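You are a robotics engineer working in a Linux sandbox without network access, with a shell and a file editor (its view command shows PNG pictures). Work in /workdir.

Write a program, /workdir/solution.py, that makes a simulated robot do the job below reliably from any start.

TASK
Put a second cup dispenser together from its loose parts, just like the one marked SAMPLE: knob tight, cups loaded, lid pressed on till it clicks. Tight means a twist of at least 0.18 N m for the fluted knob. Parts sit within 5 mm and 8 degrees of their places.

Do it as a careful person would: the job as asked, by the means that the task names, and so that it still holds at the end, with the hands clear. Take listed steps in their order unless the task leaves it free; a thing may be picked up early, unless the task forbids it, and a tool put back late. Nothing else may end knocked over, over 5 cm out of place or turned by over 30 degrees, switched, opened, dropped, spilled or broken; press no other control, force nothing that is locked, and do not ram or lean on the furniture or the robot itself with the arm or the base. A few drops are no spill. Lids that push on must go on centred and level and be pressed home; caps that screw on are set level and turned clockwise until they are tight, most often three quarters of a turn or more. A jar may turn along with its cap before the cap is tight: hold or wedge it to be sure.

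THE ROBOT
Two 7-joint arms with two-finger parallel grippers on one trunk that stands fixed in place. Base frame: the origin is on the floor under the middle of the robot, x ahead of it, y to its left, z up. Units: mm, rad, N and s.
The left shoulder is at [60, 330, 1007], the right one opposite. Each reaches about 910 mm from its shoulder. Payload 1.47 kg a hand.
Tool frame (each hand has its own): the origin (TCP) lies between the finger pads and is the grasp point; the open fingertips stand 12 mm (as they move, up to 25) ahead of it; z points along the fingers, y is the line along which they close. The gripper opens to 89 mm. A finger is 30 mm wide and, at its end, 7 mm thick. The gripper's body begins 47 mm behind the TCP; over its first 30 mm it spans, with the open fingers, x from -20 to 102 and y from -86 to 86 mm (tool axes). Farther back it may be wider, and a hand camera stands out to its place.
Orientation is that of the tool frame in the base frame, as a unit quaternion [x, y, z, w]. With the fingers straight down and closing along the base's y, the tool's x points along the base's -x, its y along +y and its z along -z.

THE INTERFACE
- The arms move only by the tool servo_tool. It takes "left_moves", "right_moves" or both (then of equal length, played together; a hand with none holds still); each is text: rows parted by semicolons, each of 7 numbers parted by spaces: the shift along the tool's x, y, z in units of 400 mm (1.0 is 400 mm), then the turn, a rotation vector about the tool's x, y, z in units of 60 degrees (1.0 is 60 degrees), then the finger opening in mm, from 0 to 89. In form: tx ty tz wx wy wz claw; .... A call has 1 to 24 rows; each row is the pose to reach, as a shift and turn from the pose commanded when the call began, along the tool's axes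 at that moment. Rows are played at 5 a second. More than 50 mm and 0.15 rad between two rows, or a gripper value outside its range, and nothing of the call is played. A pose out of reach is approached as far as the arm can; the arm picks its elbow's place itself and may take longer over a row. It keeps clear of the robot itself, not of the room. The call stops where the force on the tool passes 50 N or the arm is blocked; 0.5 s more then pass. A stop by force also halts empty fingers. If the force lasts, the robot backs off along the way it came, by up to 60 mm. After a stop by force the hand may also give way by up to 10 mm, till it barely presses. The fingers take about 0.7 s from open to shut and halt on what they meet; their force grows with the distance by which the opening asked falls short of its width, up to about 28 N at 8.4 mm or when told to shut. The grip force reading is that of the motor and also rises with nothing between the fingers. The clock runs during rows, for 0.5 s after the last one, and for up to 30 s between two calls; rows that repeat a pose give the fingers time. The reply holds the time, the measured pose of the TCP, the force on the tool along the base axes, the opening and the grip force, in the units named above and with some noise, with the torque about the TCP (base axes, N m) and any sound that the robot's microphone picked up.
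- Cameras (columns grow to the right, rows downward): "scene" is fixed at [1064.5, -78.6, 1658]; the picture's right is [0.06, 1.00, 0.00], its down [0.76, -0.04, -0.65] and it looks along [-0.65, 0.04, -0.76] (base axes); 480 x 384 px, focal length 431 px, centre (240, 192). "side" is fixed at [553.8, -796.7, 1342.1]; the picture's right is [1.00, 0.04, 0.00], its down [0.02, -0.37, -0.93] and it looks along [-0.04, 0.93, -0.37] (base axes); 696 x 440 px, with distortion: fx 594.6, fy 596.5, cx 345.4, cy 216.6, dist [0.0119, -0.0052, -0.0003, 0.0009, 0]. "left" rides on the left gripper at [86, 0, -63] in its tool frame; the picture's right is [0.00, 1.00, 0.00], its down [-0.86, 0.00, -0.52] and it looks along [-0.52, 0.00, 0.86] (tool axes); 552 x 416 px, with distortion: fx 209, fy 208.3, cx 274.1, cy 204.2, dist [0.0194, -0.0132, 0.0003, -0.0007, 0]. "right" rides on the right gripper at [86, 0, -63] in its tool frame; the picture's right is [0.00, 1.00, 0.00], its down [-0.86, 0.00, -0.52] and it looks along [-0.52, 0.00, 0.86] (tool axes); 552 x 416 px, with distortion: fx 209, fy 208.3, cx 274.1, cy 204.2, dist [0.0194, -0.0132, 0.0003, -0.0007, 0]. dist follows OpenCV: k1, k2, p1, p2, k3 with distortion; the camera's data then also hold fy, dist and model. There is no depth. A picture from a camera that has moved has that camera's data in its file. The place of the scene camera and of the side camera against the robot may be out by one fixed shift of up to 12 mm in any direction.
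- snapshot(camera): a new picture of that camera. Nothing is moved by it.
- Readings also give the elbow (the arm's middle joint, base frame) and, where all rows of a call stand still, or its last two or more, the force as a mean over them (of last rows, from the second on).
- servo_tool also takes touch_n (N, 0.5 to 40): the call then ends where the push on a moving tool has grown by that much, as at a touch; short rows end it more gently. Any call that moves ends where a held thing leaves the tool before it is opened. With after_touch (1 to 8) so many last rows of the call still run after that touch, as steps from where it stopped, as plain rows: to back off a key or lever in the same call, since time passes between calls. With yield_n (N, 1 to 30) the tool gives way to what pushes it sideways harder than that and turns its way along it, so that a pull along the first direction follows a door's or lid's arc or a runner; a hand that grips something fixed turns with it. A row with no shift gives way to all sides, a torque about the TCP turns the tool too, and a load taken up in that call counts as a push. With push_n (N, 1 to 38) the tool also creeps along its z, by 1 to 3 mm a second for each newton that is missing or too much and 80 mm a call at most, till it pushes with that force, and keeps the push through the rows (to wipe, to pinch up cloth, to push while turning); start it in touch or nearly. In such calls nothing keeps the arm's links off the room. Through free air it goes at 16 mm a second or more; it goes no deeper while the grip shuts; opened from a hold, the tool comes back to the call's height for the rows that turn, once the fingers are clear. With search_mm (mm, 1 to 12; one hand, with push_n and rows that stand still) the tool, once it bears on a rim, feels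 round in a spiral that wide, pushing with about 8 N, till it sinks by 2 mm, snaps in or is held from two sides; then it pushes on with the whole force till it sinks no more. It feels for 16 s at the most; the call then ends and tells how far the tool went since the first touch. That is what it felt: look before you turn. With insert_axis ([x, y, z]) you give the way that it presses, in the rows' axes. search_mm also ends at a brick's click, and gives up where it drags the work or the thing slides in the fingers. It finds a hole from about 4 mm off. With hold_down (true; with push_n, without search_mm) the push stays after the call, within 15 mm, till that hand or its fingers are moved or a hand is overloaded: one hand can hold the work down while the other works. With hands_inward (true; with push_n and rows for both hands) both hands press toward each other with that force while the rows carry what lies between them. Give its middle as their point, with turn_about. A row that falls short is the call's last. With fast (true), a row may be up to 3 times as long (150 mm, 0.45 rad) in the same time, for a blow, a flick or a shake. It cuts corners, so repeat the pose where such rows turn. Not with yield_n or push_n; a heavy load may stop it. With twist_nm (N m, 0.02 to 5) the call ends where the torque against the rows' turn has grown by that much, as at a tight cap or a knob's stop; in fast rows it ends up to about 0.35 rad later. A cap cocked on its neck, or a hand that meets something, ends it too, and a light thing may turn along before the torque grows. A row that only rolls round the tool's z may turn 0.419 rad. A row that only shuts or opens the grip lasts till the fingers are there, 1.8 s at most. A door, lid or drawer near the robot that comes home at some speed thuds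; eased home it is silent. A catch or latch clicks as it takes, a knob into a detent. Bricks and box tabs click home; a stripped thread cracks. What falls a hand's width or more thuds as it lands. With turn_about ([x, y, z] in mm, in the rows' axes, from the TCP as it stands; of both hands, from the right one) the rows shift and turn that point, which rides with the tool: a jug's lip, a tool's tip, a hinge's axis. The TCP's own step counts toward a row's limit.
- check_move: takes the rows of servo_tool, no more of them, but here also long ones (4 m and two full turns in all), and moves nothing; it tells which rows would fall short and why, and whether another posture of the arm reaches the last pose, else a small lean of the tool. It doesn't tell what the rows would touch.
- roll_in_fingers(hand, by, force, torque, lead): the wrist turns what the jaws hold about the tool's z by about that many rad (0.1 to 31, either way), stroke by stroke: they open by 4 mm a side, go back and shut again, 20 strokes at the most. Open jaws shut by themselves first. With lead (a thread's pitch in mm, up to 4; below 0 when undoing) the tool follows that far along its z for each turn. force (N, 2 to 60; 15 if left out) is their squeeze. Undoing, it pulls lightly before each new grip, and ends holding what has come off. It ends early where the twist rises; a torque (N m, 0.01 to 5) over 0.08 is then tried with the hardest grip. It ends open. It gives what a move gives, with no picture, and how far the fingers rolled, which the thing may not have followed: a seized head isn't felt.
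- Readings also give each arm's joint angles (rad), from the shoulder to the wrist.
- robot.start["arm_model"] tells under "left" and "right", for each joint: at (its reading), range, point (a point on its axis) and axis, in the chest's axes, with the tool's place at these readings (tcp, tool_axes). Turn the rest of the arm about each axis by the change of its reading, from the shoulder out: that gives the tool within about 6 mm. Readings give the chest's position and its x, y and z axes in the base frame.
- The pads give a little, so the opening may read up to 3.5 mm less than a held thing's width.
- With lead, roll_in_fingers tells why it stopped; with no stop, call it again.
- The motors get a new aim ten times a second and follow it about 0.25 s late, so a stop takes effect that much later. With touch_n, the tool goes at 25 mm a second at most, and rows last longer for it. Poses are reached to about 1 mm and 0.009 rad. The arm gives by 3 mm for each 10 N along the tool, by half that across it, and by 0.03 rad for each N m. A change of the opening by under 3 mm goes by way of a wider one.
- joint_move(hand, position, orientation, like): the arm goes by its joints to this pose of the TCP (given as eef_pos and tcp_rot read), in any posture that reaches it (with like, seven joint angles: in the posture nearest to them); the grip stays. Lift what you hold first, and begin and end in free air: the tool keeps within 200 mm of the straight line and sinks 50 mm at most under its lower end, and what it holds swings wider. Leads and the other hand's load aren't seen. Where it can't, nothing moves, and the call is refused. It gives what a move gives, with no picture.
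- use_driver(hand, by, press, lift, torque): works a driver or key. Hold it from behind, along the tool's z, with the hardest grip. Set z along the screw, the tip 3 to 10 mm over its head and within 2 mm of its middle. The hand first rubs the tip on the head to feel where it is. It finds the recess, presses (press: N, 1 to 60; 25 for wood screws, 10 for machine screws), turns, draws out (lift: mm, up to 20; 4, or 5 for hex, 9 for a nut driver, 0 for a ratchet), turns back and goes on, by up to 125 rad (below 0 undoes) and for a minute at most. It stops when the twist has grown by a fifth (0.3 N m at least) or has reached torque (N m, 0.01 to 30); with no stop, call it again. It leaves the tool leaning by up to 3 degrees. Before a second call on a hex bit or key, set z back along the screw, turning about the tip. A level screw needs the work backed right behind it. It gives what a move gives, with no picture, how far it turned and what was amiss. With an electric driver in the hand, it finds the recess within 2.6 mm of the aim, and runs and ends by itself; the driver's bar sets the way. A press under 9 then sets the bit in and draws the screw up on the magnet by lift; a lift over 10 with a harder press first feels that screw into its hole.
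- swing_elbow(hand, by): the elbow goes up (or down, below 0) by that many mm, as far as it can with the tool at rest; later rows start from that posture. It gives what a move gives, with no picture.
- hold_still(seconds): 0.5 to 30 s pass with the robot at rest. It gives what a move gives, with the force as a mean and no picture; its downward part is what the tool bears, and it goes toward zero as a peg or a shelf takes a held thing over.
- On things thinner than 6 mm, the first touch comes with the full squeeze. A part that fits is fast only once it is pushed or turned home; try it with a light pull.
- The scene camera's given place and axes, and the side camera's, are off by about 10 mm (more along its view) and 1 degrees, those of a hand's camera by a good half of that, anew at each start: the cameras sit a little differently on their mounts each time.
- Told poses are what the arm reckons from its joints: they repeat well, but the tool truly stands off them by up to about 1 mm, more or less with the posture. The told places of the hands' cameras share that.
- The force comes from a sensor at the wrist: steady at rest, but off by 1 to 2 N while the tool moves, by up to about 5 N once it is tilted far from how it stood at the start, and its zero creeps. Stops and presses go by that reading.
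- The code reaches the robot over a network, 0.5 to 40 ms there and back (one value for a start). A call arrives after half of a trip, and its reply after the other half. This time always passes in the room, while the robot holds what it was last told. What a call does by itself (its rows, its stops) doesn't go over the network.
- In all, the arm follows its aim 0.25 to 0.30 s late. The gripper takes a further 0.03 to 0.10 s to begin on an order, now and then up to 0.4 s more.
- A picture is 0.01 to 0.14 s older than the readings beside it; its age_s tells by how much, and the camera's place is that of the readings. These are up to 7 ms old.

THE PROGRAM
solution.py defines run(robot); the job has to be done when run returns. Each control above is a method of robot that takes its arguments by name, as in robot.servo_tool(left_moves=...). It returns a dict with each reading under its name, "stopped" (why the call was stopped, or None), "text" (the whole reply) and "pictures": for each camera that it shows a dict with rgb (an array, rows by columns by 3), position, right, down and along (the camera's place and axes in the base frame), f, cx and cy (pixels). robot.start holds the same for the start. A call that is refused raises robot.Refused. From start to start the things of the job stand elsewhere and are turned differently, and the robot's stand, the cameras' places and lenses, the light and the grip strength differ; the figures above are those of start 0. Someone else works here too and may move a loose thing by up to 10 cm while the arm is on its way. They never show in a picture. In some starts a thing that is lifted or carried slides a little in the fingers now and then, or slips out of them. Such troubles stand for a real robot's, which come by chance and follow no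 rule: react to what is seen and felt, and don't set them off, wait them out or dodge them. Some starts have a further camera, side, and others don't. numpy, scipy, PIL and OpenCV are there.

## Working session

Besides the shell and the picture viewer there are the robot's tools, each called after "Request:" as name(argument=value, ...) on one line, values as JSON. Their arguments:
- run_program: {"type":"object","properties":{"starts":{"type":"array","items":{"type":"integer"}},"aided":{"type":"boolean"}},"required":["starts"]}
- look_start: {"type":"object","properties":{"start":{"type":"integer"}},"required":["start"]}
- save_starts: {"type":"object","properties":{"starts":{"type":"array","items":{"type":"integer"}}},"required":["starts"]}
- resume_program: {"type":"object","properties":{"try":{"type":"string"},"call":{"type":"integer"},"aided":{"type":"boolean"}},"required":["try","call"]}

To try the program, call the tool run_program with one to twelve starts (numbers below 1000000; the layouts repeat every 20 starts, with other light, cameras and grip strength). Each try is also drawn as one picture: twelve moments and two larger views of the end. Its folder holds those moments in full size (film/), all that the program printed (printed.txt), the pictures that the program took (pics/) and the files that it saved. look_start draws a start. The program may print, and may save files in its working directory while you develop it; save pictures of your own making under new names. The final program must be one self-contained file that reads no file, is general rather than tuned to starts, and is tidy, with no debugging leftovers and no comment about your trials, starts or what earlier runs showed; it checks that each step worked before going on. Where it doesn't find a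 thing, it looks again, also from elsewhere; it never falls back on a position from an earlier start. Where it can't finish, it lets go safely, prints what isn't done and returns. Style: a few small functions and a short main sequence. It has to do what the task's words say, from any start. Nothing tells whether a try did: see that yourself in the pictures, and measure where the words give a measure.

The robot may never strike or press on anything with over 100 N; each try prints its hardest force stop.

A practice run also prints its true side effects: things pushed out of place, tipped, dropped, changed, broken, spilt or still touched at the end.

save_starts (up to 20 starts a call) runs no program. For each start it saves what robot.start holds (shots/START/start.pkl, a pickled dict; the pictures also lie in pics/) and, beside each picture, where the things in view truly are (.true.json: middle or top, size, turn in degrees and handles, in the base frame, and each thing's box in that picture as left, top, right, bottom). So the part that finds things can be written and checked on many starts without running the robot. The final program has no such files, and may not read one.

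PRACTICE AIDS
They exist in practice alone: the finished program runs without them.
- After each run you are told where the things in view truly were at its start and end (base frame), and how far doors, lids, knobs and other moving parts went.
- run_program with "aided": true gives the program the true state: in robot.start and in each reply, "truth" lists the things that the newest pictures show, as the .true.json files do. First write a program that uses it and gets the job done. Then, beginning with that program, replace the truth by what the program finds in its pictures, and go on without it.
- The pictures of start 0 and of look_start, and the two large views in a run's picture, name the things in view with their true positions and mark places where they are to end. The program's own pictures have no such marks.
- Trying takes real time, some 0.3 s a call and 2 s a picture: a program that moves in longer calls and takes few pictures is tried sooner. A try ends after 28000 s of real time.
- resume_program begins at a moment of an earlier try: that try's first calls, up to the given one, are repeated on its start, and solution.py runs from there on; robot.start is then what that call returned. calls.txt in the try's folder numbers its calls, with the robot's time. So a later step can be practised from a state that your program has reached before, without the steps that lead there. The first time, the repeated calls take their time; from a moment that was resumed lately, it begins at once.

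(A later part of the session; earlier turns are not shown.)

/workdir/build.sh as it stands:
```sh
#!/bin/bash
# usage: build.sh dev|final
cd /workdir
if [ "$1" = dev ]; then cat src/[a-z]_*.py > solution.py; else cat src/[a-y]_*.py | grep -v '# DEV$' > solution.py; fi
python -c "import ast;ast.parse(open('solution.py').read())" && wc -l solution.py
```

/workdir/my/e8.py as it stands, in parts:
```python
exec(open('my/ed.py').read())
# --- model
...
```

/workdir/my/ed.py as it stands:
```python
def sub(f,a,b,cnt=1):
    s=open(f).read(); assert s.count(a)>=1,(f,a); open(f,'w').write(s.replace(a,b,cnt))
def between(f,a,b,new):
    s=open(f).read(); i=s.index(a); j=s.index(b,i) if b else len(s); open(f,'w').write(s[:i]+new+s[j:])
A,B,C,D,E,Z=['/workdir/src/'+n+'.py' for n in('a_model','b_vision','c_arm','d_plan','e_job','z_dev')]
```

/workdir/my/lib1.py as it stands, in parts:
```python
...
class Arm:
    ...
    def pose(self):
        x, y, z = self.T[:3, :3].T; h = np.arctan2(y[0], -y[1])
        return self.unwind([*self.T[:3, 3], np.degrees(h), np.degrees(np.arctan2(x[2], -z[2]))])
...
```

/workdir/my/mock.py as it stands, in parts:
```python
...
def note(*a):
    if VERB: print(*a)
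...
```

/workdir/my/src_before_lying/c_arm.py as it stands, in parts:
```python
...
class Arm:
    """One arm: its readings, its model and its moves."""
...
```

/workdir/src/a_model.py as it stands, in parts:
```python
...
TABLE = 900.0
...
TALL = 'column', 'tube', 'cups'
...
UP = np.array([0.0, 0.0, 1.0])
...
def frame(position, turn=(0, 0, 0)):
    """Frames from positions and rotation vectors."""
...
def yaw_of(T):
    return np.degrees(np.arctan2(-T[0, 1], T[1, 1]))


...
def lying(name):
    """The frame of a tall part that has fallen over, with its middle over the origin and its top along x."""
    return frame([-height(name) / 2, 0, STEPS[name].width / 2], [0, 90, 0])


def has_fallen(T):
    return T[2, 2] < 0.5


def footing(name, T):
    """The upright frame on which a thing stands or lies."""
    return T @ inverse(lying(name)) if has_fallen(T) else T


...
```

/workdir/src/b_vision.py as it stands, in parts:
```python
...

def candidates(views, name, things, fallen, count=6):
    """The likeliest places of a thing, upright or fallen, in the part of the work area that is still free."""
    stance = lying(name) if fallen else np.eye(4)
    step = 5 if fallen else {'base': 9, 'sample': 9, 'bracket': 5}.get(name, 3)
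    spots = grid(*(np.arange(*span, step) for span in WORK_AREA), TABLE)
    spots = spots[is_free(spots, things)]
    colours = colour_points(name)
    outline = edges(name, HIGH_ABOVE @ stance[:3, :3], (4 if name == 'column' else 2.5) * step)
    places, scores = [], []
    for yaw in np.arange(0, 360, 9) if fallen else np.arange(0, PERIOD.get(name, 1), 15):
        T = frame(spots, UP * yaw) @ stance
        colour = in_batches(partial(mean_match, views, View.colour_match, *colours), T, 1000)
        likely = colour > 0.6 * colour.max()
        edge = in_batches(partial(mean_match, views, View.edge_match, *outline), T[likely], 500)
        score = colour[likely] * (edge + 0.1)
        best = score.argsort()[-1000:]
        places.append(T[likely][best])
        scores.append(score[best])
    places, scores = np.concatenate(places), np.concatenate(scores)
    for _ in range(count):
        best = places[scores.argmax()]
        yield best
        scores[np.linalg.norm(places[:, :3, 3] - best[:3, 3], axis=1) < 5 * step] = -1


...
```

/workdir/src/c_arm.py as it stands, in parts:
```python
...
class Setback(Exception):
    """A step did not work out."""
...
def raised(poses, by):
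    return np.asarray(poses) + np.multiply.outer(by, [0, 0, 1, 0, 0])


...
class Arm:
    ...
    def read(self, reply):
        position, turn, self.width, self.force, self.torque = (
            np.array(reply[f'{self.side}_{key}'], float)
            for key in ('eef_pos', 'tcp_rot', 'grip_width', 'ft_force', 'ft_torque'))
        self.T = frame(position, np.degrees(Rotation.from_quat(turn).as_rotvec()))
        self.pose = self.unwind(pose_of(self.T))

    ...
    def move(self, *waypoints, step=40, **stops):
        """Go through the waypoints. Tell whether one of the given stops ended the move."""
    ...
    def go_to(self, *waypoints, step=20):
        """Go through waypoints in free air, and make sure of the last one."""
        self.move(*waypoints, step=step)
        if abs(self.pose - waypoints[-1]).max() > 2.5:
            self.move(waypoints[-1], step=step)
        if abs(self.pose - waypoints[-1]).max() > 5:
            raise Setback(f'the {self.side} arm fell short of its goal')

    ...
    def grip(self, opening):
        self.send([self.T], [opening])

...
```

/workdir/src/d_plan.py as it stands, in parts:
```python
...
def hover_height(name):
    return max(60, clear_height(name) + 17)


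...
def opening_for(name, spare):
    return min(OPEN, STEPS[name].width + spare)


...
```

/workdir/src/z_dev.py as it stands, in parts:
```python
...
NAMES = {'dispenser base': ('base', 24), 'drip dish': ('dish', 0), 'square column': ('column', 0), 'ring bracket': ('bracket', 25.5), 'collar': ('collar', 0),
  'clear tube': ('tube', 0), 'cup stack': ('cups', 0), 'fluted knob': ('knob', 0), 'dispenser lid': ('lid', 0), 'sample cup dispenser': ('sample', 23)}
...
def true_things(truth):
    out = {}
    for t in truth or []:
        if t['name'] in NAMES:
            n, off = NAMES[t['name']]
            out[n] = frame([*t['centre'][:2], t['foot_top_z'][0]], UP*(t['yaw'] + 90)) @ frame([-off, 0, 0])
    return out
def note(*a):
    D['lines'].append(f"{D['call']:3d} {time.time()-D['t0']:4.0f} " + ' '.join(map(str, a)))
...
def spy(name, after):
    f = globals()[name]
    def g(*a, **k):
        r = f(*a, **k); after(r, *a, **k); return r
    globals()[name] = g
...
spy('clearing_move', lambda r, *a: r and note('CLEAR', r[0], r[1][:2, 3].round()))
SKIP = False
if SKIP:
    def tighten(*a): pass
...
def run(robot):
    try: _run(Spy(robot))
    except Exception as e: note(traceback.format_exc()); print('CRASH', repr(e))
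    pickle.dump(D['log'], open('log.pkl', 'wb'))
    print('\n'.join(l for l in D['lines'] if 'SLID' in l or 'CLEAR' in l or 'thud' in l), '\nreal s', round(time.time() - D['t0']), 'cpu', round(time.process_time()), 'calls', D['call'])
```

View /workdir/my/a.png

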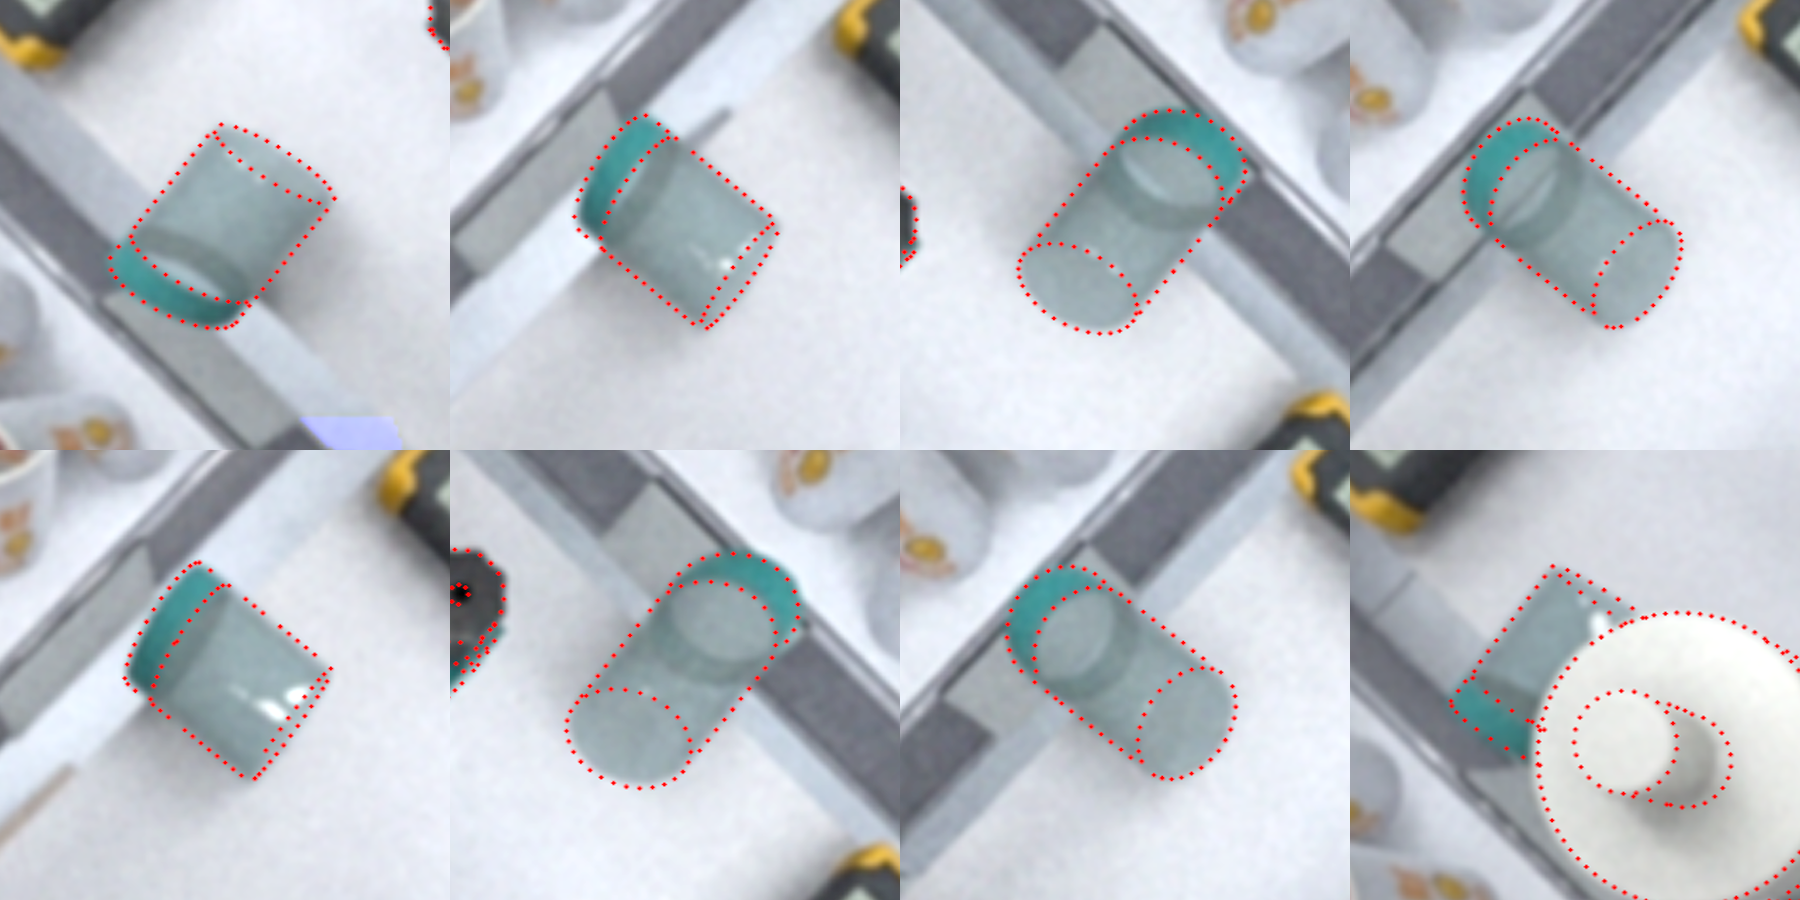

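```bash
cd /workdir && export OMP_NUM_THREADS=1 OPENBLAS_NUM_THREADS=1 && cat > my/e9.py <<'EOF'
exec(open('my/ed.py').read())
sub(B,"def candidates(views, name, things, fallen, count=6):","def candidates(views, name, things, fallen):")
sub(B,"    for _ in range(count):\n        best = places","    for _ in range(16 if fallen else 6):\n        best = places")
sub(Z,"""            out[n] = frame([*t['centre'][:2], t['foot_top_z'][0]], UP*(t['yaw'] + 90)) @ frame([-off, 0, 0])
""","""            out[n] = frame([*t['centre'][:2], t['foot_top_z'][0]], UP*(t['yaw'] + 90)) @ frame([-off, 0, 0])
            if 70 < t.get('tilt', 0) < 110 and n in TALL: out[n] = frame([*t['centre'][:2], TABLE], UP*(t['yaw'] + 90)) @ lying(n)
""")
sub(Z,"""SKIP = False
""","""_survey = survey
def survey(job, a):
    try: _survey(job, a)
    finally:
        seen = {t['name']: t for l in D['log'][-4:] for t in l['truth'] or []}
        for t in seen.values():
            if t['name'] in NAMES and t.get('tilt', 0) > 5: note('TILTED', t['name'], t['centre'], t['yaw'], t['tilt'], 'est', *([footing(NAMES[t['name']][0], job.things[NAMES[t['name']][0]])[:2, 3].round(1), round(yaw_of(job.things[NAMES[t['name']][0]])), has_fallen(job.things[NAMES[t['name']][0]])] if NAMES[t['name']][0] in job.things else [None]))
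spy('righting_move', lambda r, *a: note('RIGHT', a[2], r[:2, 3].round()))
DROP = False
if DROP:
    ATTEMPTS = 16
    _send, _aim, dropped = Arm.send, aim, set()
    def aim(job, arm, name, heading):
        rng = D.setdefault('rng', np.random.default_rng(int(abs(job.things['base'][0, 3]) * 1000)))
        mode = D.setdefault('mode', DROP if DROP in ('natural', 'topple') else rng.choice(['natural', 'topple']))
        if name not in dropped and (mode == 'natural' or name in TALL):
            dropped.add(name)
            if mode == 'topple':
                arm.go_to(arm.pose + [0, 0, -20, rng.uniform(-30, 30), 0]); lean = 35 if arm.pose[4] < 15 or rng.random() < .5 else -40
                arm.move(arm.pose + [0, 0, 0, 0, lean]); arm.held = None; arm.grip(opening_for(name, 24)); arm.go_to(raised(arm.pose, 100))
                note('DROP', name, 'lean', lean); raise Setback('test drop')
            def send(s, frames, openings=None, **o):
                Arm.send = _send; k = min(int(rng.integers(1, 6)), len(frames) - 1); s.held = None; frames = frames[:k + 3]
                note('DROP', name, 'row', k, 'height', round(frames[k - 1][2, 3] - s.T[2, 3] + hover_height(name)))
                _send(s, frames, ([0] * k + [opening_for(name, 8)] * 3)[:len(frames)]); raise Setback('test drop')
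            Arm.send = send
        return _aim(job, arm, name, heading)
SKIP = bool(DROP)
""")
sub(Z,"if 'SLID' in l or 'CLEAR' in l or 'thud' in l)","if any(w in l for w in ('CLEAR', 'TILTED', 'RIGHT', 'DROP', 'stuck')) or 'thud' in l and not DROP)")
EOF
python my/e9.py && (python my/mock.py 0 1 2 3 4 5 6 7 8 9 > my/m0.txt 2>&1 & python my/mock.py 10 11 12 13 14 15 16 17 18 19 > my/m1.txt 2>&1; wait); cat my/m0.txt my/m1.txt | cut -c1-260
```

```text
The dispenser is assembled.
0 dis r10 g16 | lid r10 g24 | col r10 g40 | bra r10 g19 | cup r30 g31 | kno r0 g19 | col r20 g18 | tub r30 g31 | cup r30 g28 | lid l20 g20 
   gaps {'dish': 13, 'column': 13, 'bracket': 14, 'knob': 19, 'collar': 13, 'tube': 13, 'cups': 13, 'lid': 13, 'end': 31} calls 238 rows 1360 cpu 34 []
Traceback (most recent call last):
  File "/workdir/my/mock.py", line 50, in <module>
    R=Mock(I); LINE=[]; t0=time.process_time(); run(R)
                                                ~~~^^^
  File "<string>", line 1175, in run
  File "<string>", line 1115, in install
  File "<string>", line 1019, in insert
  File "<string>", line 1005, in aim
  File "<string>", line 667, in go_to
  File "<string>", line 658, in move
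  File "<string>", line 645, in send
  File "/workdir/my/mock.py", line 22, in servo_tool
    g=arm.risk(free,J.things,arm.opening if not arm.held else float(arm.width),arm.held)[1].min(); key=(J.todo[:1] or ['end'])[0]; s.gap[key]=min(s.gap[key],round(g))
                                                                                                                                                             ~~~~~^^^
OverflowError: cannot convert float infinity to integer
The dispenser is assembled.
10 dis r10 g16 | lid r20 g19 | col l20 g41 | bra r10 g19 | kno l0 g19 | col r20 g18 | tub r30 g28 | cup r30 g28 | lid l20 g20 
   gaps {'dish': 13, 'column': 13, 'bracket': 14, 'knob': 19, 'collar': 13, 'tube': 13, 'cups': 13, 'lid': 13, 'end': 30} calls 230 rows 1340 cpu 31 []
The dispenser is assembled.
11 dis l10 g16 | col l10 g70 | bra r10 g19 | kno l10 g11 | col l20 g18 | tub r30 g28 | cup r30 g28 | lid r20 g20 
   gaps {'dish': 17, 'column': 13, 'bracket': 13, 'knob': 19, 'collar': 11, 'tube': 13, 'cups': 13, 'lid': 13, 'end': 30} calls 218 rows 1301 cpu 22 []
The dispenser is assembled.
12 dis r10 g16 | lid r20 g20 | col l10 g70 | bra r10 g19 | cup r30 g40 | kno l0 g16 | col r20 g18 | tub r30 g15 | cup r30 g28 | lid l20 g20 
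   gaps {'dish': 22, 'column': 13, 'bracket': 14, 'knob': 18, 'collar': 13, 'tube': 13, 'cups': 13, 'lid': 13, 'end': 31} calls 242 rows 1442 cpu 39 []
The dispenser is assembled.
13 dis l10 g16 | lid r20 g27 | col l20 g59 | bra r10 g19 | kno r0 g19 | col l20 g18 | tub r30 g25 | cup r30 g28 | lid l20 g20 
   gaps {'dish': 13, 'column': 13, 'bracket': 14, 'knob': 19, 'collar': 13, 'tube': 13, 'cups': 13, 'lid': 13, 'end': 30} calls 232 rows 1414 cpu 31 []
The dispenser is assembled.
14 dis l10 g16 | col l10 g40 | bra l10 g19 | kno l0 g19 | col l20 g18 | tub r30 g44 | cup r30 g28 | lid r20 g20 
   gaps {'dish': 13, 'column': 13, 'bracket': 14, 'knob': 19, 'collar': 13, 'tube': 13, 'cups': 13, 'lid': 13, 'end': 30} calls 215 rows 1232 cpu 20 []
The dispenser is assembled.
15 dis l10 g16 | col r10 g60 | bra r20 g19 | kno r10 g20 | col l20 g18 | tub r30 g34 | cup r30 g28 | lid r20 g20 
   gaps {'dish': 13, 'column': 13, 'bracket': 14, 'knob': 19, 'collar': 13, 'tube': 13, 'cups': 13, 'lid': 13, 'end': 31} calls 217 rows 1281 cpu 22 [('reach', ['knob'], array([ 598.,  -13., 1145.,   90.,   10.]))]
The dispenser is assembled.
16 dis l10 g16 | col r10 g41 | bra r10 g19 | kno l0 g19 | col r20 g16 | tub r10 g23 | cup r30 g28 | lid r20 g20 
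   gaps {'dish': 13, 'column': 13, 'bracket': 14, 'knob': 19, 'collar': 13, 'tube': 13, 'cups': 13, 'lid': 13, 'end': 31} calls 217 rows 1275 cpu 22 []
The dispenser is assembled.
17 dis r-10 g16 | lid r20 g24 | col r10 g64 | cup r30 g25 | bra r10 g19 | kno r0 g19 | col r20 g18 | tub r30 g24 | cup r40 g19 | lid l20 g20 
   gaps {'dish': 13, 'column': 13, 'bracket': 14, 'knob': 19, 'collar': 13, 'tube': 13, 'cups': 13, 'lid': 13, 'end': 31} calls 237 rows 1345 cpu 35 [('reach', ['knob'], array([ 575.,  -22., 1143.,   89.,   -0.]))]
The dispenser is assembled.
18 dis l10 g16 | cup l30 g25 | col l20 g70 | bra r10 g19 | kno r10 g20 | col l20 g18 | tub r30 g44 | cup r30 g26 | lid r20 g20 
   gaps {'dish': 13, 'column': 13, 'bracket': 14, 'knob': 19, 'collar': 13, 'tube': 13, 'cups': 13, 'lid': 13, 'end': 31} calls 230 rows 1365 cpu 30 [('reach', ['knob'], array([ 598.,  -13., 1145.,   90.,   10.]))]
The dispenser is assembled.
19 bra r0 g14 | dis r10 g16 | lid r20 g25 | col l20 g48 | bra r10 g19 | kno r10 g19 | col r20 g18 | tub r20 g26 | cup r30 g28 | lid l20 g20 
   gaps {'dish': 13, 'column': 13, 'bracket': 14, 'knob': 19, 'collar': 13, 'tube': 13, 'cups': 13, 'lid': 13, 'end': 31} calls 239 rows 1406 cpu 39 []
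```

```bash
cd /workdir && export OMP_NUM_THREADS=1 OPENBLAS_NUM_THREADS=1 && sed -i 's/min(s.gap\[key\],round(g))/min(s.gap[key],round(max(g,-99)))/' my/mock.py && (python my/mock.py 1 2 3 4 5 > my/m0.txt 2>&1 & python my/mock.py 6 7 8 9 > my/m1.txt 2>&1; wait); cat my/m0.txt my/m1.txt | grep -v assembled | cut -c1-330; python my/mock.py -v 2 | head -12 | cut -c1-200
```

```text
1 dis r10 g16 | kno r0 g22 | col r10 g47 | bra r10 g19 | kno l0 g19 | col r20 g18 | tub r30 g44 | cup r30 g28 | lid l-10 g15 
   gaps {'dish': 13, 'column': 13, 'bracket': 14, 'knob': 19, 'collar': 13, 'tube': 13, 'cups': 13, 'lid': -99, 'end': 23} calls 228 rows 1339 cpu 32 [('reach', ['lid'], array([ 495.,   31., 1219., -119.,  -10.]))]
2 dis l10 g16 | lid r20 g23 | col l10 g68 | bra l10 g19 | kno r0 g19 | col l10 g17 | tub r30 g27 | cup r30 g22 | lid l20 g20 
   gaps {'dish': 13, 'column': 13, 'bracket': 14, 'knob': 19, 'collar': 11, 'tube': 13, 'cups': 13, 'lid': 13, 'end': 31} calls 231 rows 1389 cpu 38 []
3 dis r10 g16 | col l0 g25 | bra r10 g19 | kno l10 g19 | col r20 g18 | tub r30 g22 | cup r30 g28 | lid l20 g20 
   gaps {'dish': 13, 'column': 13, 'bracket': 14, 'knob': 19, 'collar': 13, 'tube': 13, 'cups': 13, 'lid': 13, 'end': 31} calls 219 rows 1312 cpu 26 []
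4 dis l10 g16 | kno l10 g14 | col l20 g57 | bra r10 g19 | kno r10 g20 | col l20 g18 | tub r30 g44 | cup l30 g28 | lid r20 g20 
   gaps {'dish': 12, 'column': 13, 'bracket': 14, 'knob': 19, 'collar': 13, 'tube': 13, 'cups': 13, 'lid': 13, 'end': 31} calls 230 rows 1375 cpu 44 [('reach', ['knob'], array([ 598.,  -13., 1145.,   90.,   10.]))]
5 dis r10 g16 | lid r20 g8 | col r10 g48 | bra r10 g19 | kno l0 g14 | col r20 g18 | tub r30 g24 | cup r30 g28 | lid r20 g20 
   gaps {'dish': 13, 'column': 13, 'bracket': 14, 'knob': 19, 'collar': 13, 'tube': 13, 'cups': 13, 'lid': 13, 'end': 30} calls 227 rows 1301 cpu 31 []
6 dis r-10 g16 | lid r20 g15 | col l10 g54 | bra r10 g19 | kno l0 g15 | col r20 g18 | tub r30 g23 | cup r30 g21 | lid l20 g20 
   gaps {'dish': 14, 'column': 13, 'bracket': 14, 'knob': 19, 'collar': 13, 'tube': 13, 'cups': 13, 'lid': 13, 'end': 30} calls 231 rows 1376 cpu 33 []
7 dis r10 g16 | col r20 g24 | bra r10 g19 | kno r10 g20 | col l20 g18 | tub r30 g44 | cup r30 g28 | lid r20 g20 
   gaps {'dish': 13, 'column': 13, 'bracket': 14, 'knob': 19, 'collar': 13, 'tube': 13, 'cups': 13, 'lid': 13, 'end': 30} calls 216 rows 1252 cpu 25 [('reach', ['knob'], array([ 598.,  -13., 1145.,   90.,   10.]))]
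8 dis r10 g16 | col r10 g64 | bra r10 g19 | kno r10 g20 | col r20 g18 | tub r30 g23 | cup l30 g26 | lid r20 g20 
   gaps {'dish': 13, 'column': 13, 'bracket': 14, 'knob': 19, 'collar': 13, 'tube': 13, 'cups': 13, 'lid': 13, 'end': 31} calls 216 rows 1253 cpu 26 []
9 dis r10 g16 | lid l40 g23 | col r20 g70 | bra r20 g19 | kno l0 g19 | col r10 g17 | tub r30 g24 | cup l30 g28 | lid r20 g20 
   gaps {'dish': 19, 'column': 9, 'bracket': 14, 'knob': 19, 'collar': 13, 'tube': 13, 'cups': 13, 'lid': 13, 'end': 31} calls 231 rows 1410 cpu 31 []
route left [[367.0, 135.0, 1178.0, -180.0, -0.0], [420.0, 190.0, 1250.0, -90.0, 30.0], [420.0, 190.0, 1250.0, -90.0, 30.0]] gap 290.0 285.0
route left [[420.0, 190.0, 1250.0, -90.0, 30.0], [450.0, 150.0, 1250.0, -0.0, 30.0], [450.0, 150.0, 1250.0, -0.0, 30.0]] gap 288.0 288.0
route left [[450.0, 150.0, 1250.0, -0.0, 30.0], [250.0, 400.0, 1270.0, 0.0, 0.0], [250.0, 400.0, 1270.0, 0.0, 0.0]] gap 272.0 272.0
route right [[352.0, -171.0, 1217.0, 180.0, 0.0], [420.0, -190.0, 1250.0, 90.0, 30.0], [420.0, -190.0, 1250.0, 90.0, 30.0]] gap 298.0 295.0
route right [[420.0, -190.0, 1250.0, 90.0, 30.0], [450.0, -150.0, 1250.0, 0.0, 30.0], [450.0, -150.0, 1250.0, 0.0, 30.0]] gap 288.0 288.0
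route right [[450.0, -150.0, 1250.0, -0.0, 30.0], [250.0, -400.0, 1270.0, -0.0, 0.0], [250.0, -400.0, 1270.0, -0.0, 0.0]] gap 272.0 272.0
route left [[250.0, 400.0, 1270.0, -0.0, 0.0], [302.0, 32.0, 991.0, -50.0, 10.0], [302.0, 32.0, 991.0, -50.0, 10.0]] gap 70.0 56.0
route left [[302.0, 32.0, 1061.0, -50.0, 10.0], [448.0, -9.0, 1061.0, -23.0, 10.0], [448.0, -9.0, 1029.0, -23.0, 10.0]] gap 69.0 13.0
target dish [491.9 -27.8 916. ] 142.0 base [491.9 -27.8 900. ] 142.0
inserted dish -0.0
done dish 1
route left [[490.0, -27.0, 1012.0, -23.0, 10.0], [250.0, 400.0, 1270.0, 0.0, 0.0], [250.0, 400.0, 1270.0, 0.0, 0.0]] gap 27.0 25.0
```

```bash
cd /workdir && sed -i "s/^DROP = False/DROP = 'mixed'/" src/z_dev.py && ./build.sh dev
```

```text
1285 solution.py
```

Request:
run_program(starts=[76,77,78,79,80,81,82,83,84,85], aided=true)

```text
start 76: the program ran to its end; ended at 603 s after 215 calls; force stops 0; side effects: none; picture: runs/019_start76/film.png
truly, at the start (base frame, mm): dispenser base middle [447.0, 0.0, 930.0], turned -138.0 degrees; drip dish middle [372.0, 167.0, 909.0], turned 140.0 degrees; square column middle [595.0, 6.0, 981.0], turned -62.0 degrees; ring bracket middle [642.0, -109.0, 912.0], turned -127.0 degrees; collar middle [620.0, 142.0, 917.0], turned 43.0 degrees; clear tube middle [557.0, 78.0, 937.0], turned -53.0 degrees; cup stack middle [663.0, 41.0, 968.0], turned -70.0 degrees; fluted knob middle [339.0, 238.0, 908.0], turned 88.0 degrees; dispenser lid middle [285.0, 110.0, 915.0], turned -79.0 degrees; sample cup dispenser middle [502.0, 268.0, 1031.0], turned 10.0 degrees
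truly, at the end (base frame, mm): dispenser base middle [447.0, 0.0, 930.0], turned -138.0 degrees; drip dish middle [431.0, 19.0, 925.0], turned -95.0 degrees; square column middle [603.0, -102.0, 929.0], turned -31.0 degrees; ring bracket middle [642.0, -110.0, 912.0], turned -127.0 degrees; collar middle [620.0, 142.0, 917.0], turned 43.0 degrees; clear tube middle [557.0, 78.0, 937.0], turned -53.0 degrees; cup stack middle [663.0, 41.0, 968.0], turned -70.0 degrees; fluted knob middle [339.0, 238.0, 908.0], turned 88.0 degrees; dispenser lid middle [281.0, 111.0, 915.0], turned -78.0 degrees; sample cup dispenser middle [502.0, 268.0, 1031.0], turned 10.0 degrees; gift bag cord middle [644.0, 556.0, 1276.0]
truly, parts that move: blank ticket holder slides from 0 (shut) to 1533 (open) mm: 0 at the start, 0 to 0 on the way, 0 at the end; scanner power key slides from 0 (shut) to 2 (open) mm: -0 at the start, -0 to -0 on the way, -0 at the end; scan key slides from 0 (shut) to 2 (open) mm: -0 at the start, -0 to -0 on the way, -0 at the end
9.0, 925.0] -95.0 180 est [430.8  18.2] -48 False
 67  496 TILTED square column [603.0, -102.0, 929.0] -31.0 90 est [294.2  30.2] -45 True
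 67  509 RIGHT column [375. 108.]
 86  585 TILTED drip dish [431.0, 19.0, 925.0] -95.0 180 est [430.7  18.6] -48 False
 86  585 TILTED square column [603.0, -102.0, 929.0] -31.0 90 est [300.2  23.4] -44 True
 86  589 RIGHT column [329.  -5.]
105  721 TILTED drip dish [431.0, 19.0, 925.0] -95.0 180 est [431.3  18.6] -48 False
105  721 TILTED square column [603.0, -102.0, 929.0] -31.0 90 est [775.2 235. ] -45 True
115  794 TILTED drip dish [431.0, 19.0, 925.0] -95.0 180 est [431.1  18.2] -47 False
115  794 TILTED square column [603.0, -102.0, 929.0] -31.0 90 est [775.4 235.1] -45 True
125  856 TILTED drip dish [431.0, 19.0, 925.0] -95.0 180 est [431.2  18.4] -48 False
125  856 TILTED square column [603.0, -102.0, 929.0] -31.0 90 est [775.2 234.9] -45 True
135  911 TILTED drip dish [431.0, 19.0, 925.0] -95.0 180 est [431.3  18.5] -48 False
135  911 TILTED square column [603.0, -102.0, 929.0] -31.0 90 est [775.1 235. ] -45 True
145  962 TILTED drip dish [431.0, 19.0, 925.0] -95.0 180 est [431.4  18.3] -48 False
145  962 TILTED square column [603.0, -102.0, 929.0] -31.0 90 est [775.9 235. ] -45 True
155 1012 TILTED drip dish [431.0, 19.0, 925.0] -95.0 180 est [431.5  18.4] -48 False
155 1012 TILTED square column [603.0, -102.0, 929.0] -31.0 90 est [775.6 235. ] -45 True
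165 1060 TILTED drip dish [431.0, 19.0, 925.0] -95.0 180 est [431.5  18.4] -48 False
165 1060 TILTED square column [603.0, -102.0, 929.0] -31.0 90 est [762.4 233.4] -45 True
175 1108 TILTED drip dish [431.0, 19.0, 925.0] -95.0 180 est [430.9  17.8] -47 False
175 1108 TILTED square column [603.0, -102.0, 929.0] -31.0 90 est [761.2 248.6] -45 True
185 1169 TILTED drip dish [431.0, 19.0, 925.0] -95.0 180 est [431.4  18.2] -48 False
185 1169 TILTED square column [603.0, -102.0, 929.0] -31.0 90 est [750.6 246.2] -45 True
195 1215 TILTED drip dish [431.0, 19.0, 925.0] -95.0 180 est [431.8  18.2] -48 False
195 1215 TILTED square column [603.0, -102.0, 929.0] -31.0 90 est [748.2 246.7] -45 True
205 1265 TILTED drip dish [431.0, 19.0, 925.0] -95.0 180 est [430.9  18. ] -48 False
205 1265 TILTED square column [603.0, -102.0, 929.0] -31.0 90 est [760.4 249.6] -45 True
215 1324 TILTED drip dish [431.0, 19.0, 925.0] -95.0 180 est [431.   18.2] -48 False
215 1324 TILTED square column [603.0, -102.0, 929.0] -31.0 90 est [758.1 251.4] -45 True 
real s 1338 cpu 241 calls 215

start 77: the program ran to its end; ended at 782 s after 314 calls; force stops 0; side effects: disp column on the floor; picture: runs/019_start77/film.png
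truly, at the start (base frame, mm): dispenser base middle [540.0, -55.0, 930.0], turned -46.0 degrees; drip dish middle [362.0, 9.0, 909.0], turned -63.0 degrees; square column middle [446.0, -107.0, 981.0], turned -63.0 degrees; ring bracket middle [708.0, -265.0, 912.0], turned -166.0 degrees; collar middle [434.0, 72.0, 917.0], turned -44.0 degrees; clear tube middle [745.0, -10.0, 937.0], turned 43.0 degrees; cup stack middle [670.0, -87.0, 968.0], turned -15.0 degrees; fluted knob middle [622.0, -189.0, 908.0], turned 83.0 degrees; dispenser lid middle [680.0, 58.0, 915.0], turned 67.0 degrees; sample cup dispenser middle [538.0, 162.0, 1031.0], turned 10.0 degrees
truly, at the end (base frame, mm): dispenser base middle [540.0, -55.0, 930.0], turned -46.0 degrees; drip dish middle [523.0, -71.0, 925.0], turned -70.0 degrees; square column middle [339.0, -359.0, 11.0], turned -29.0 degrees; ring bracket middle [708.0, -265.0, 912.0], turned -166.0 degrees; collar middle [434.0, 72.0, 917.0], turned -44.0 degrees; clear tube middle [745.0, -10.0, 937.0], turned 43.0 degrees; cup stack middle [670.0, -87.0, 968.0], turned -15.0 degrees; fluted knob middle [622.0, -189.0, 908.0], turned 83.0 degrees; dispenser lid middle [367.0, 12.0, 915.0], turned 98.0 degrees; gift bag cord middle [679.0, 450.0, 1276.0]
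truly, parts that move: scanner power key slides from 0 (shut) to 2 (open) mm: -0 at the start, -0 to -0 on the way, -0 at the end; blank ticket holder slides from 0 (shut) to 1533 (open) mm: 0 at the start, 0 to 0 on the way, 0 at the end; scan key slides from 0 (shut) to 2 (open) mm: -0 at the start, -0 to -0 on the way, -0 at the end
d of the column
Setback: the fingers did not get hold of the column
Setback: the fingers did not get hold of the column
Setback: the fingers did not get hold of the column
Setback: the fingers did not get hold of the column
Setback: the fingers did not get hold of the column
Setback: the fingers did not get hold of the column
Setback: the fingers did not get hold of the column
Setback: the fingers did not get hold of the column
Setback: the fingers did not get hold of the column
Setback: the column has fallen where it cannot be stood up
Setback: the column has fallen where it cannot be stood up
Setback: the column has fallen where it cannot be stood up
Not done: column, bracket, knob, collar, tube, cups, lid
 18  219 DROP dish row 2 height 129
 47  396 CLEAR lid [366.  12.]
 70  466 DROP column row 1 height 87
 82  562 TILTED square column [339.0, -359.0, 11.0] -29.0 90 est [ 409.8 -155. ] 135 True
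 82  564 RIGHT column [ 381. -127.]
 97  635 TILTED square column [339.0, -359.0, 11.0] -29.0 90 est [ 404.8 -150.2] 135 True
 97  637 RIGHT column [ 376. -122.]
117  714 TILTED square column [339.0, -359.0, 11.0] -29.0 90 est [ 407.1 -154. ] 135 True
117  721 RIGHT column [ 436. -182.]
136  790 TILTED square column [339.0, -359.0, 11.0] -29.0 90 est [ 408.1 -153.9] 135 True
136  794 RIGHT column [ 437. -182.]
156  871 TILTED square column [339.0, -359.0, 11.0] -29.0 90 est [ 422.7 -167.9] 135 True
156  873 RIGHT column [ 451. -196.]
175  949 TILTED square column [339.0, -359.0, 11.0] -29.0 90 est [ 419.9 -166.3] 135 True
175  954 RIGHT column [ 448. -195.]
195 1029 TILTED square column [339.0, -359.0, 11.0] -29.0 90 est [ 410.7 -156.8] 135 True
195 1033 RIGHT column [ 439. -185.]
215 1099 TILTED square column [339.0, -359.0, 11.0] -29.0 90 est [ 413.  -158.3] 135 True
215 1102 RIGHT column [ 441. -187.]
234 1170 TILTED square column [339.0, -359.0, 11.0] -29.0 90 est [ 410.9 -157.3] 135 True
234 1173 RIGHT column [ 382. -129.]
254 1242 TILTED square column [339.0, -359.0, 11.0] -29.0 90 est [ 408.1 -154.3] 135 True
254 1247 RIGHT column [ 436. -182.]
274 1320 TILTED square column [339.0, -359.0, 11.0] -29.0 90 est [ 396.6 -143. ] 135 True
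274 1330 RIGHT column [ 368. -115.]
294 1423 TILTED square column [339.0, -359.0, 11.0] -29.0 90 est [500.2  -1. ] 44 True
304 1463 TILTED square column [339.0, -359.0, 11.0] -29.0 90 est [519.6 -14.4] 44 True
314 1492 TILTED square column [339.0, -359.0, 11.0] -29.0 90 est [519.8 -14.1] 44 True 
real s 1492 cpu 240 calls 314

start 78: the program ran to its end; ended at 650 s after 223 calls; force stops 0; side effects: none; picture: runs/019_start78/film.png
truly, at the start (base frame, mm): dispenser base middle [550.0, -10.0, 930.0], turned -90.0 degrees; drip dish middle [423.0, -7.0, 909.0], turned 11.0 degrees; square column middle [563.0, -118.0, 981.0], turned -124.0 degrees; ring bracket middle [516.0, -263.0, 912.0], turned 70.0 degrees; collar middle [522.0, 125.0, 917.0], turned 2.0 degrees; clear tube middle [732.0, -119.0, 937.0], turned -78.0 degrees; cup stack middle [646.0, -141.0, 968.0], turned -111.0 degrees; fluted knob middle [498.0, 196.0, 908.0], turned 76.0 degrees; dispenser lid middle [704.0, -23.0, 915.0], turned -80.0 degrees; sample cup dispenser middle [694.0, 134.0, 1031.0], turned -35.0 degrees
truly, at the end (base frame, mm): dispenser base middle [550.0, -10.0, 930.0], turned -90.0 degrees; drip dish middle [498.0, 15.0, 929.0], turned 16.0 degrees; square column middle [563.0, -118.0, 981.0], turned -124.0 degrees; ring bracket middle [516.0, -263.0, 912.0], turned 70.0 degrees; collar middle [522.0, 125.0, 917.0], turned 2.0 degrees; clear tube middle [732.0, -119.0, 937.0], turned -78.0 degrees; cup stack middle [646.0, -141.0, 968.0], turned -111.0 degrees; fluted knob middle [498.0, 196.0, 908.0], turned 76.0 degrees; dispenser lid middle [704.0, -23.0, 915.0], turned -80.0 degrees
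truly, parts that move: scanner power key slides from 0 (shut) to 2 (open) mm: -0 at the start, -0 to -0 on the way, -0 at the end; scan key slides from 0 (shut) to 2 (open) mm: -0 at the start, -0 to -0 on the way, -0 at the end; blank ticket holder slides from 0 (shut) to 1533 (open) mm: 0 at the start, 0 to 0 on the way, 0 at the end
Setback: test drop
Setback: the dish is not where it was
Setback: the dish is not where it was
Setback: the dish is not where it was
Setback: the dish is not where it was
Setback: the dish is not where it was
Setback: the dish is not where it was
Setback: the dish is not where it was
Setback: the dish is not where it was
Setback: the dish is not where it was
Setback: the dish is not where it was
Setback: the dish is not where it was
Setback: the dish is not where it was
Setback: the dish is not where it was
Setback: the dish is not where it was
Setback: the dish is not where it was
Not done: dish, column, bracket, knob, collar, tube, cups, lid
 18  290 DROP dish row 4 height 128
 30  336 TILTED drip dish [498.0, 15.0, 929.0] 16.0 10 est [ 673.8 -234.4] 0 False
 43  406 TILTED drip dish [498.0, 15.0, 929.0] 16.0 10 est [ 672.3 -227.7] 0 False
 57  484 TILTED drip dish [498.0, 15.0, 929.0] 16.0 10 est [ 673.6 -228.1] 0 False
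 70  546 TILTED drip dish [498.0, 15.0, 929.0] 16.0 10 est [ 672.9 -228.3] 0 False
 84  612 TILTED drip dish [498.0, 15.0, 929.0] 16.0 10 est [ 673.3 -228.4] 0 False
 99  725 TILTED drip dish [498.0, 15.0, 929.0] 16.0 10 est [ 674.3 -227.2] 0 False
113  801 TILTED drip dish [498.0, 15.0, 929.0] 16.0 10 est [ 674.  -225.9] 0 False
126  878 TILTED drip dish [498.0, 15.0, 929.0] 16.0 10 est [ 675.3 -228.4] 0 False
139  944 TILTED drip dish [498.0, 15.0, 929.0] 16.0 10 est [ 674.2 -226.6] 0 False
152 1001 TILTED drip dish [498.0, 15.0, 929.0] 16.0 10 est [ 674.4 -226.2] 0 False
166 1068 TILTED drip dish [498.0, 15.0, 929.0] 16.0 10 est [ 674.5 -227.9] 0 False
179 1136 TILTED drip dish [498.0, 15.0, 929.0] 16.0 10 est [ 673.2 -227.3] 0 False
193 1194 TILTED drip dish [498.0, 15.0, 929.0] 16.0 10 est [ 673.8 -225.6] 0 False
206 1247 TILTED drip dish [498.0, 15.0, 929.0] 16.0 10 est [ 672.3 -227.7] 0 False
220 1336 TILTED drip dish [498.0, 15.0, 929.0] 16.0 10 est [ 674.1 -226.3] 0 False 
real s 1355 cpu 229 calls 223

start 79: the program ran to its end; ended at 783 s after 318 calls; force stops 2, the hardest at 50 N; side effects: gift bag red tipped; cup was pushed out of place; cup was pushed out of place; cup was pushed out of place; cup was pushed out of place; gift bag red was pushed out of place; picture: runs/019_start79/film.png
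truly, at the start (base frame, mm): dispenser base middle [545.0, -49.0, 930.0], turned -43.0 degrees; drip dish middle [433.0, -125.0, 909.0], turned 177.0 degrees; square column middle [549.0, -188.0, 981.0], turned -39.0 degrees; ring bracket middle [650.0, -248.0, 912.0], turned 116.0 degrees; collar middle [358.0, 3.0, 917.0], turned -66.0 degrees; clear tube middle [724.0, -2.0, 937.0], turned -168.0 degrees; cup stack middle [699.0, -124.0, 968.0], turned -147.0 degrees; fluted knob middle [426.0, 40.0, 908.0], turned 130.0 degrees; dispenser lid middle [644.0, 64.0, 915.0], turned -46.0 degrees; sample cup dispenser middle [538.0, 162.0, 1031.0], turned 10.0 degrees
truly, at the end (base frame, mm): dispenser base middle [545.0, -49.0, 930.0], turned -43.0 degrees; drip dish middle [529.0, -66.0, 925.0], turned 167.0 degrees; square column middle [547.0, 39.0, 941.0], turned -83.0 degrees; ring bracket middle [651.0, -249.0, 912.0], turned 176.0 degrees; collar middle [355.0, 63.0, 917.0], turned -65.0 degrees; clear tube middle [724.0, -2.0, 937.0], turned -168.0 degrees; cup stack middle [699.0, -124.0, 968.0], turned -147.0 degrees; fluted knob middle [426.0, 40.0, 908.0], turned 130.0 degrees; dispenser lid middle [436.0, -117.0, 915.0], turned -122.0 degrees; sample cup dispenser middle [538.0, 162.0, 1031.0], turned 10.0 degrees; bare hook middle [599.0, 537.0, 925.0], slid to 0.0 (shut 0.0, open 60.0); coin print paper cup middle [772.0, 295.0, 931.0], turned -114.0 degrees; flat gift bag middle [821.0, 325.0, 983.0], turned -19.0 degrees; coin print paper cup middle [746.0, 206.0, 931.0], turned -107.0 degrees; coin print paper cup middle [801.0, 355.0, 941.0], turned -12.0 degrees; orange print paper cup middle [841.0, 273.0, 939.0], turned -48.0 degrees
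truly, parts that move: scanner power key slides from 0 (shut) to 2 (open) mm: -0 at the start, -0 to -0 on the way, -0 at the end; scan key slides from 0 (shut) to 2 (open) mm: -0 at the start, -0 to -0 on the way, -0 at the end; blank ticket holder slides from 0 (shut) to 1533 (open) mm: 0 at the start, 0 to 0 on the way, 0 at the end; bare hook slides from 0 (shut) to 60 (open) mm: 0 at the start, 0 to 0 on the way, 0 at the end
se is now the measured one
Setback: the left arm was stopped in row 20 (left hand): the force on the tool passed its limit at 50 N (the readings are from after the stop); the commanded pose is now the measured one
Setback: the fingers did not get hold of the column
Setback: the left arm was stopped in row 8 (left hand): the force on the tool passed its limit at 50 N (the readings are from after the stop); the commanded pose is now the measured one
Setback: the left arm was stopped in row 12 (left hand): the arm was blocked; the commanded pose is now the measured one
Setback: the left arm was stopped in row 2 (left hand): the arm was blocked; the commanded pose is now the measured one
Not done: column, bracket, knob, collar, tube, cups, lid
 10  262 CLEAR bracket [ 651. -223.]
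 32  349 DROP dish row 2 height 128
 61  499 CLEAR lid [ 435. -117.]
 85  566 DROP column row 3 height 116
 97  676 TILTED square column [547.0, 39.0, 941.0] -83.0 93 est [313.1 -59.9] -45 True
 97  681 RIGHT column [341. -88.]
116  771 TILTED square column [547.0, 39.0, 941.0] -83.0 93 est [313.9 -60.7] -45 True
116  780 RIGHT column [314. -61.]
135  849 TILTED square column [547.0, 39.0, 941.0] -83.0 93 est [317.9 -70.8] -45 True
135  853 RIGHT column [290. -43.]
155  924 TILTED square column [547.0, 39.0, 941.0] -83.0 93 est [313.6 -60.1] -45 True
155  926 RIGHT column [342. -88.]
174  995 TILTED square column [547.0, 39.0, 941.0] -83.0 93 est [328.9 -75.8] -45 True
174  997 RIGHT column [329. -76.]
193 1066 TILTED square column [547.0, 39.0, 941.0] -83.0 93 est [329.  -80.9] -45 True
193 1074 RIGHT column [301. -53.]
212 1145 TILTED square column [547.0, 39.0, 941.0] -83.0 93 est [338.  -85.2] -45 True
212 1147 RIGHT column [310. -57.]
231 1213 TILTED square column [547.0, 39.0, 941.0] -83.0 93 est [335.9 -82.3] -45 True
231 1218 RIGHT column [ 364. -111.]
250 1315 TILTED square column [547.0, 39.0, 941.0] -83.0 93 est [594.7 300. ] 135 True
250 1317 RIGHT column [567. 329.]
270 1384 TILTED square column [547.0, 39.0, 941.0] -83.0 93 est [614.4 309.9] 135 True
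270 1386 RIGHT column [586. 338.]
282 1425 TILTED square column [547.0, 39.0, 941.0] -83.0 93 est [614.2 311. ] 135 True
282 1427 RIGHT column [586. 339.]
295 1462 TILTED square column [547.0, 39.0, 941.0] -83.0 93 est [614.5 312. ] 135 True
295 1464 RIGHT column [586. 340.]
316 1519 TILTED square column [547.0, 39.0, 941.0] -83.0 93 est [611.2 314.5] 135 True
316 1521 RIGHT column [583. 343.] 
real s 1529 cpu 243 calls 318

start 80: the program ran to its end; ended at 795 s after 306 calls; force stops 0; side effects: none; picture: runs/019_start80/film.png
truly, at the start (base frame, mm): dispenser base middle [523.0, -60.0, 930.0], turned -60.0 degrees; drip dish middle [356.0, 94.0, 909.0], turned -151.0 degrees; square column middle [612.0, -109.0, 981.0], turned -45.0 degrees; ring bracket middle [701.0, -227.0, 912.0], turned 63.0 degrees; collar middle [429.0, 33.0, 917.0], turned 65.0 degrees; clear tube middle [745.0, 10.0, 937.0], turned -81.0 degrees; cup stack middle [686.0, -69.0, 968.0], turned 13.0 degrees; fluted knob middle [524.0, -218.0, 908.0], turned -151.0 degrees; dispenser lid middle [644.0, 41.0, 915.0], turned -49.0 degrees; sample cup dispenser middle [538.0, 162.0, 1031.0], turned 10.0 degrees
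truly, at the end (base frame, mm): dispenser base middle [523.0, -60.0, 930.0], turned -60.0 degrees; drip dish middle [501.0, -73.0, 925.0], turned -107.0 degrees; square column middle [638.0, 5.0, 938.0], turned -61.0 degrees; ring bracket middle [701.0, -227.0, 912.0], turned 63.0 degrees; collar middle [429.0, 33.0, 917.0], turned 65.0 degrees; clear tube middle [745.0, 10.0, 937.0], turned -81.0 degrees; cup stack middle [686.0, -69.0, 968.0], turned 13.0 degrees; fluted knob middle [524.0, -218.0, 908.0], turned -151.0 degrees; dispenser lid middle [364.0, 80.0, 915.0], turned -18.0 degrees
truly, parts that move: blank ticket holder slides from 0 (shut) to 1533 (open) mm: 0 at the start, 0 to 0 on the way, 0 at the end; scanner power key slides from 0 (shut) to 2 (open) mm: -0 at the start, -0 to -0 on the way, -0 at the end; scan key slides from 0 (shut) to 2 (open) mm: -0 at the start, -0 to -0 on the way, -0 at the end; bare hook slides from 0 (shut) to 60 (open) mm: 0 at the start, 0 to 0 on the way, 0 at the end; comb hook slides from 0 (shut) to 60 (open) mm: 0 at the start, 0 to 0 on the way, 0 at the end
left hand): the arm was blocked (forearm on something outside); the commanded pose is now the measured one
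Setback: the left arm was stopped in row 8 (left hand): the arm was blocked (forearm on something outside); the commanded pose is now the measured one
Setback: the left arm was stopped in row 13 (left hand): the arm was blocked; the commanded pose is now the measured one
Setback: the fingers did not get hold of the column
Setback: the fingers did not get hold of the column
Setback: the column is not where it was
Setback: the fingers did not get hold of the column
Setback: the fingers did not get hold of the column
Not done: column, bracket, knob, collar, tube, cups, lid
 18  250 DROP dish row 1 height 93
 47  414 CLEAR lid [363.  80.]
 71  484 DROP column row 5 height 99
 83  544 TILTED square column [638.0, 5.0, 938.0] -61.0 117 est [313.5 -60. ] -45 True
 83  553 RIGHT column [342. -88.]
102  631 TILTED square column [638.0, 5.0, 938.0] -61.0 117 est [323.8 -69.6] -45 True
102  634 RIGHT column [352. -98.]
121  737 TILTED square column [638.0, 5.0, 938.0] -61.0 117 est [394.3 200.6] 45 True
121  747 RIGHT column [366. 172.]
141  844 TILTED square column [638.0, 5.0, 938.0] -61.0 117 est [408.2 213.5] 45 True
141  849 RIGHT column [380. 185.]
160  917 TILTED square column [638.0, 5.0, 938.0] -61.0 117 est [417.6 223. ] 45 True
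160  921 RIGHT column [389. 195.]
173  978 TILTED square column [638.0, 5.0, 938.0] -61.0 117 est [417.2 224.1] 45 True
173  981 RIGHT column [389. 196.]
186 1048 TILTED square column [638.0, 5.0, 938.0] -61.0 117 est [415.5 221. ] 45 True
186 1052 RIGHT column [387. 193.]
199 1111 TILTED square column [638.0, 5.0, 938.0] -61.0 117 est [416.4 221.5] 45 True
199 1113 RIGHT column [388. 193.]
212 1169 TILTED square column [638.0, 5.0, 938.0] -61.0 117 est [417.3 224.6] 46 True
212 1171 RIGHT column [389. 196.]
225 1240 TILTED square column [638.0, 5.0, 938.0] -61.0 117 est [410.3 215.6] 45 True
225 1247 RIGHT column [382. 187.]
244 1309 TILTED square column [638.0, 5.0, 938.0] -61.0 117 est [402.  206.2] 45 True
244 1316 RIGHT column [374. 178.]
263 1363 TILTED square column [638.0, 5.0, 938.0] -61.0 117 est [393.9 201. ] 45 True
263 1365 RIGHT column [366. 173.]
278 1404 TILTED square column [638.0, 5.0, 938.0] -61.0 117 est [401.8 207.3] 45 True
278 1406 RIGHT column [374. 179.]
297 1450 TILTED square column [638.0, 5.0, 938.0] -61.0 117 est [386.2 191.2] 45 True
297 1452 RIGHT column [358. 163.] 
real s 1472 cpu 243 calls 306

start 81: the program ran to its end; ended at 846 s after 344 calls; force stops 0; side effects: disp column on the floor; picture: runs/019_start81/film.png
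truly, at the start (base frame, mm): dispenser base middle [499.0, 25.0, 930.0], turned -44.0 degrees; drip dish middle [330.0, 92.0, 909.0], turned -102.0 degrees; square column middle [564.0, -58.0, 981.0], turned -55.0 degrees; ring bracket middle [679.0, -230.0, 912.0], turned -134.0 degrees; collar middle [440.0, 124.0, 917.0], turned -41.0 degrees; clear tube middle [544.0, -145.0, 937.0], turned 47.0 degrees; cup stack middle [716.0, 22.0, 968.0], turned -146.0 degrees; fluted knob middle [432.0, -62.0, 908.0], turned 27.0 degrees; dispenser lid middle [625.0, 76.0, 915.0], turned -41.0 degrees; sample cup dispenser middle [537.0, 233.0, 1031.0], turned 10.0 degrees
truly, at the end (base frame, mm): dispenser base middle [499.0, 25.0, 930.0], turned -44.0 degrees; drip dish middle [482.0, 8.0, 925.0], turned -130.0 degrees; square column middle [-354.0, -1204.0, 11.0], turned -50.0 degrees; ring bracket middle [679.0, -230.0, 912.0], turned -134.0 degrees; collar middle [440.0, 124.0, 917.0], turned -41.0 degrees; clear tube middle [544.0, -145.0, 937.0], turned 47.0 degrees; cup stack middle [716.0, 22.0, 968.0], turned -146.0 degrees; fluted knob middle [328.0, 94.0, 908.0], turned 42.0 degrees; dispenser lid middle [625.0, 76.0, 915.0], turned -41.0 degrees; sample cup dispenser middle [537.0, 233.0, 1031.0], turned 10.0 degrees; gift bag cord middle [679.0, 521.0, 1276.0]
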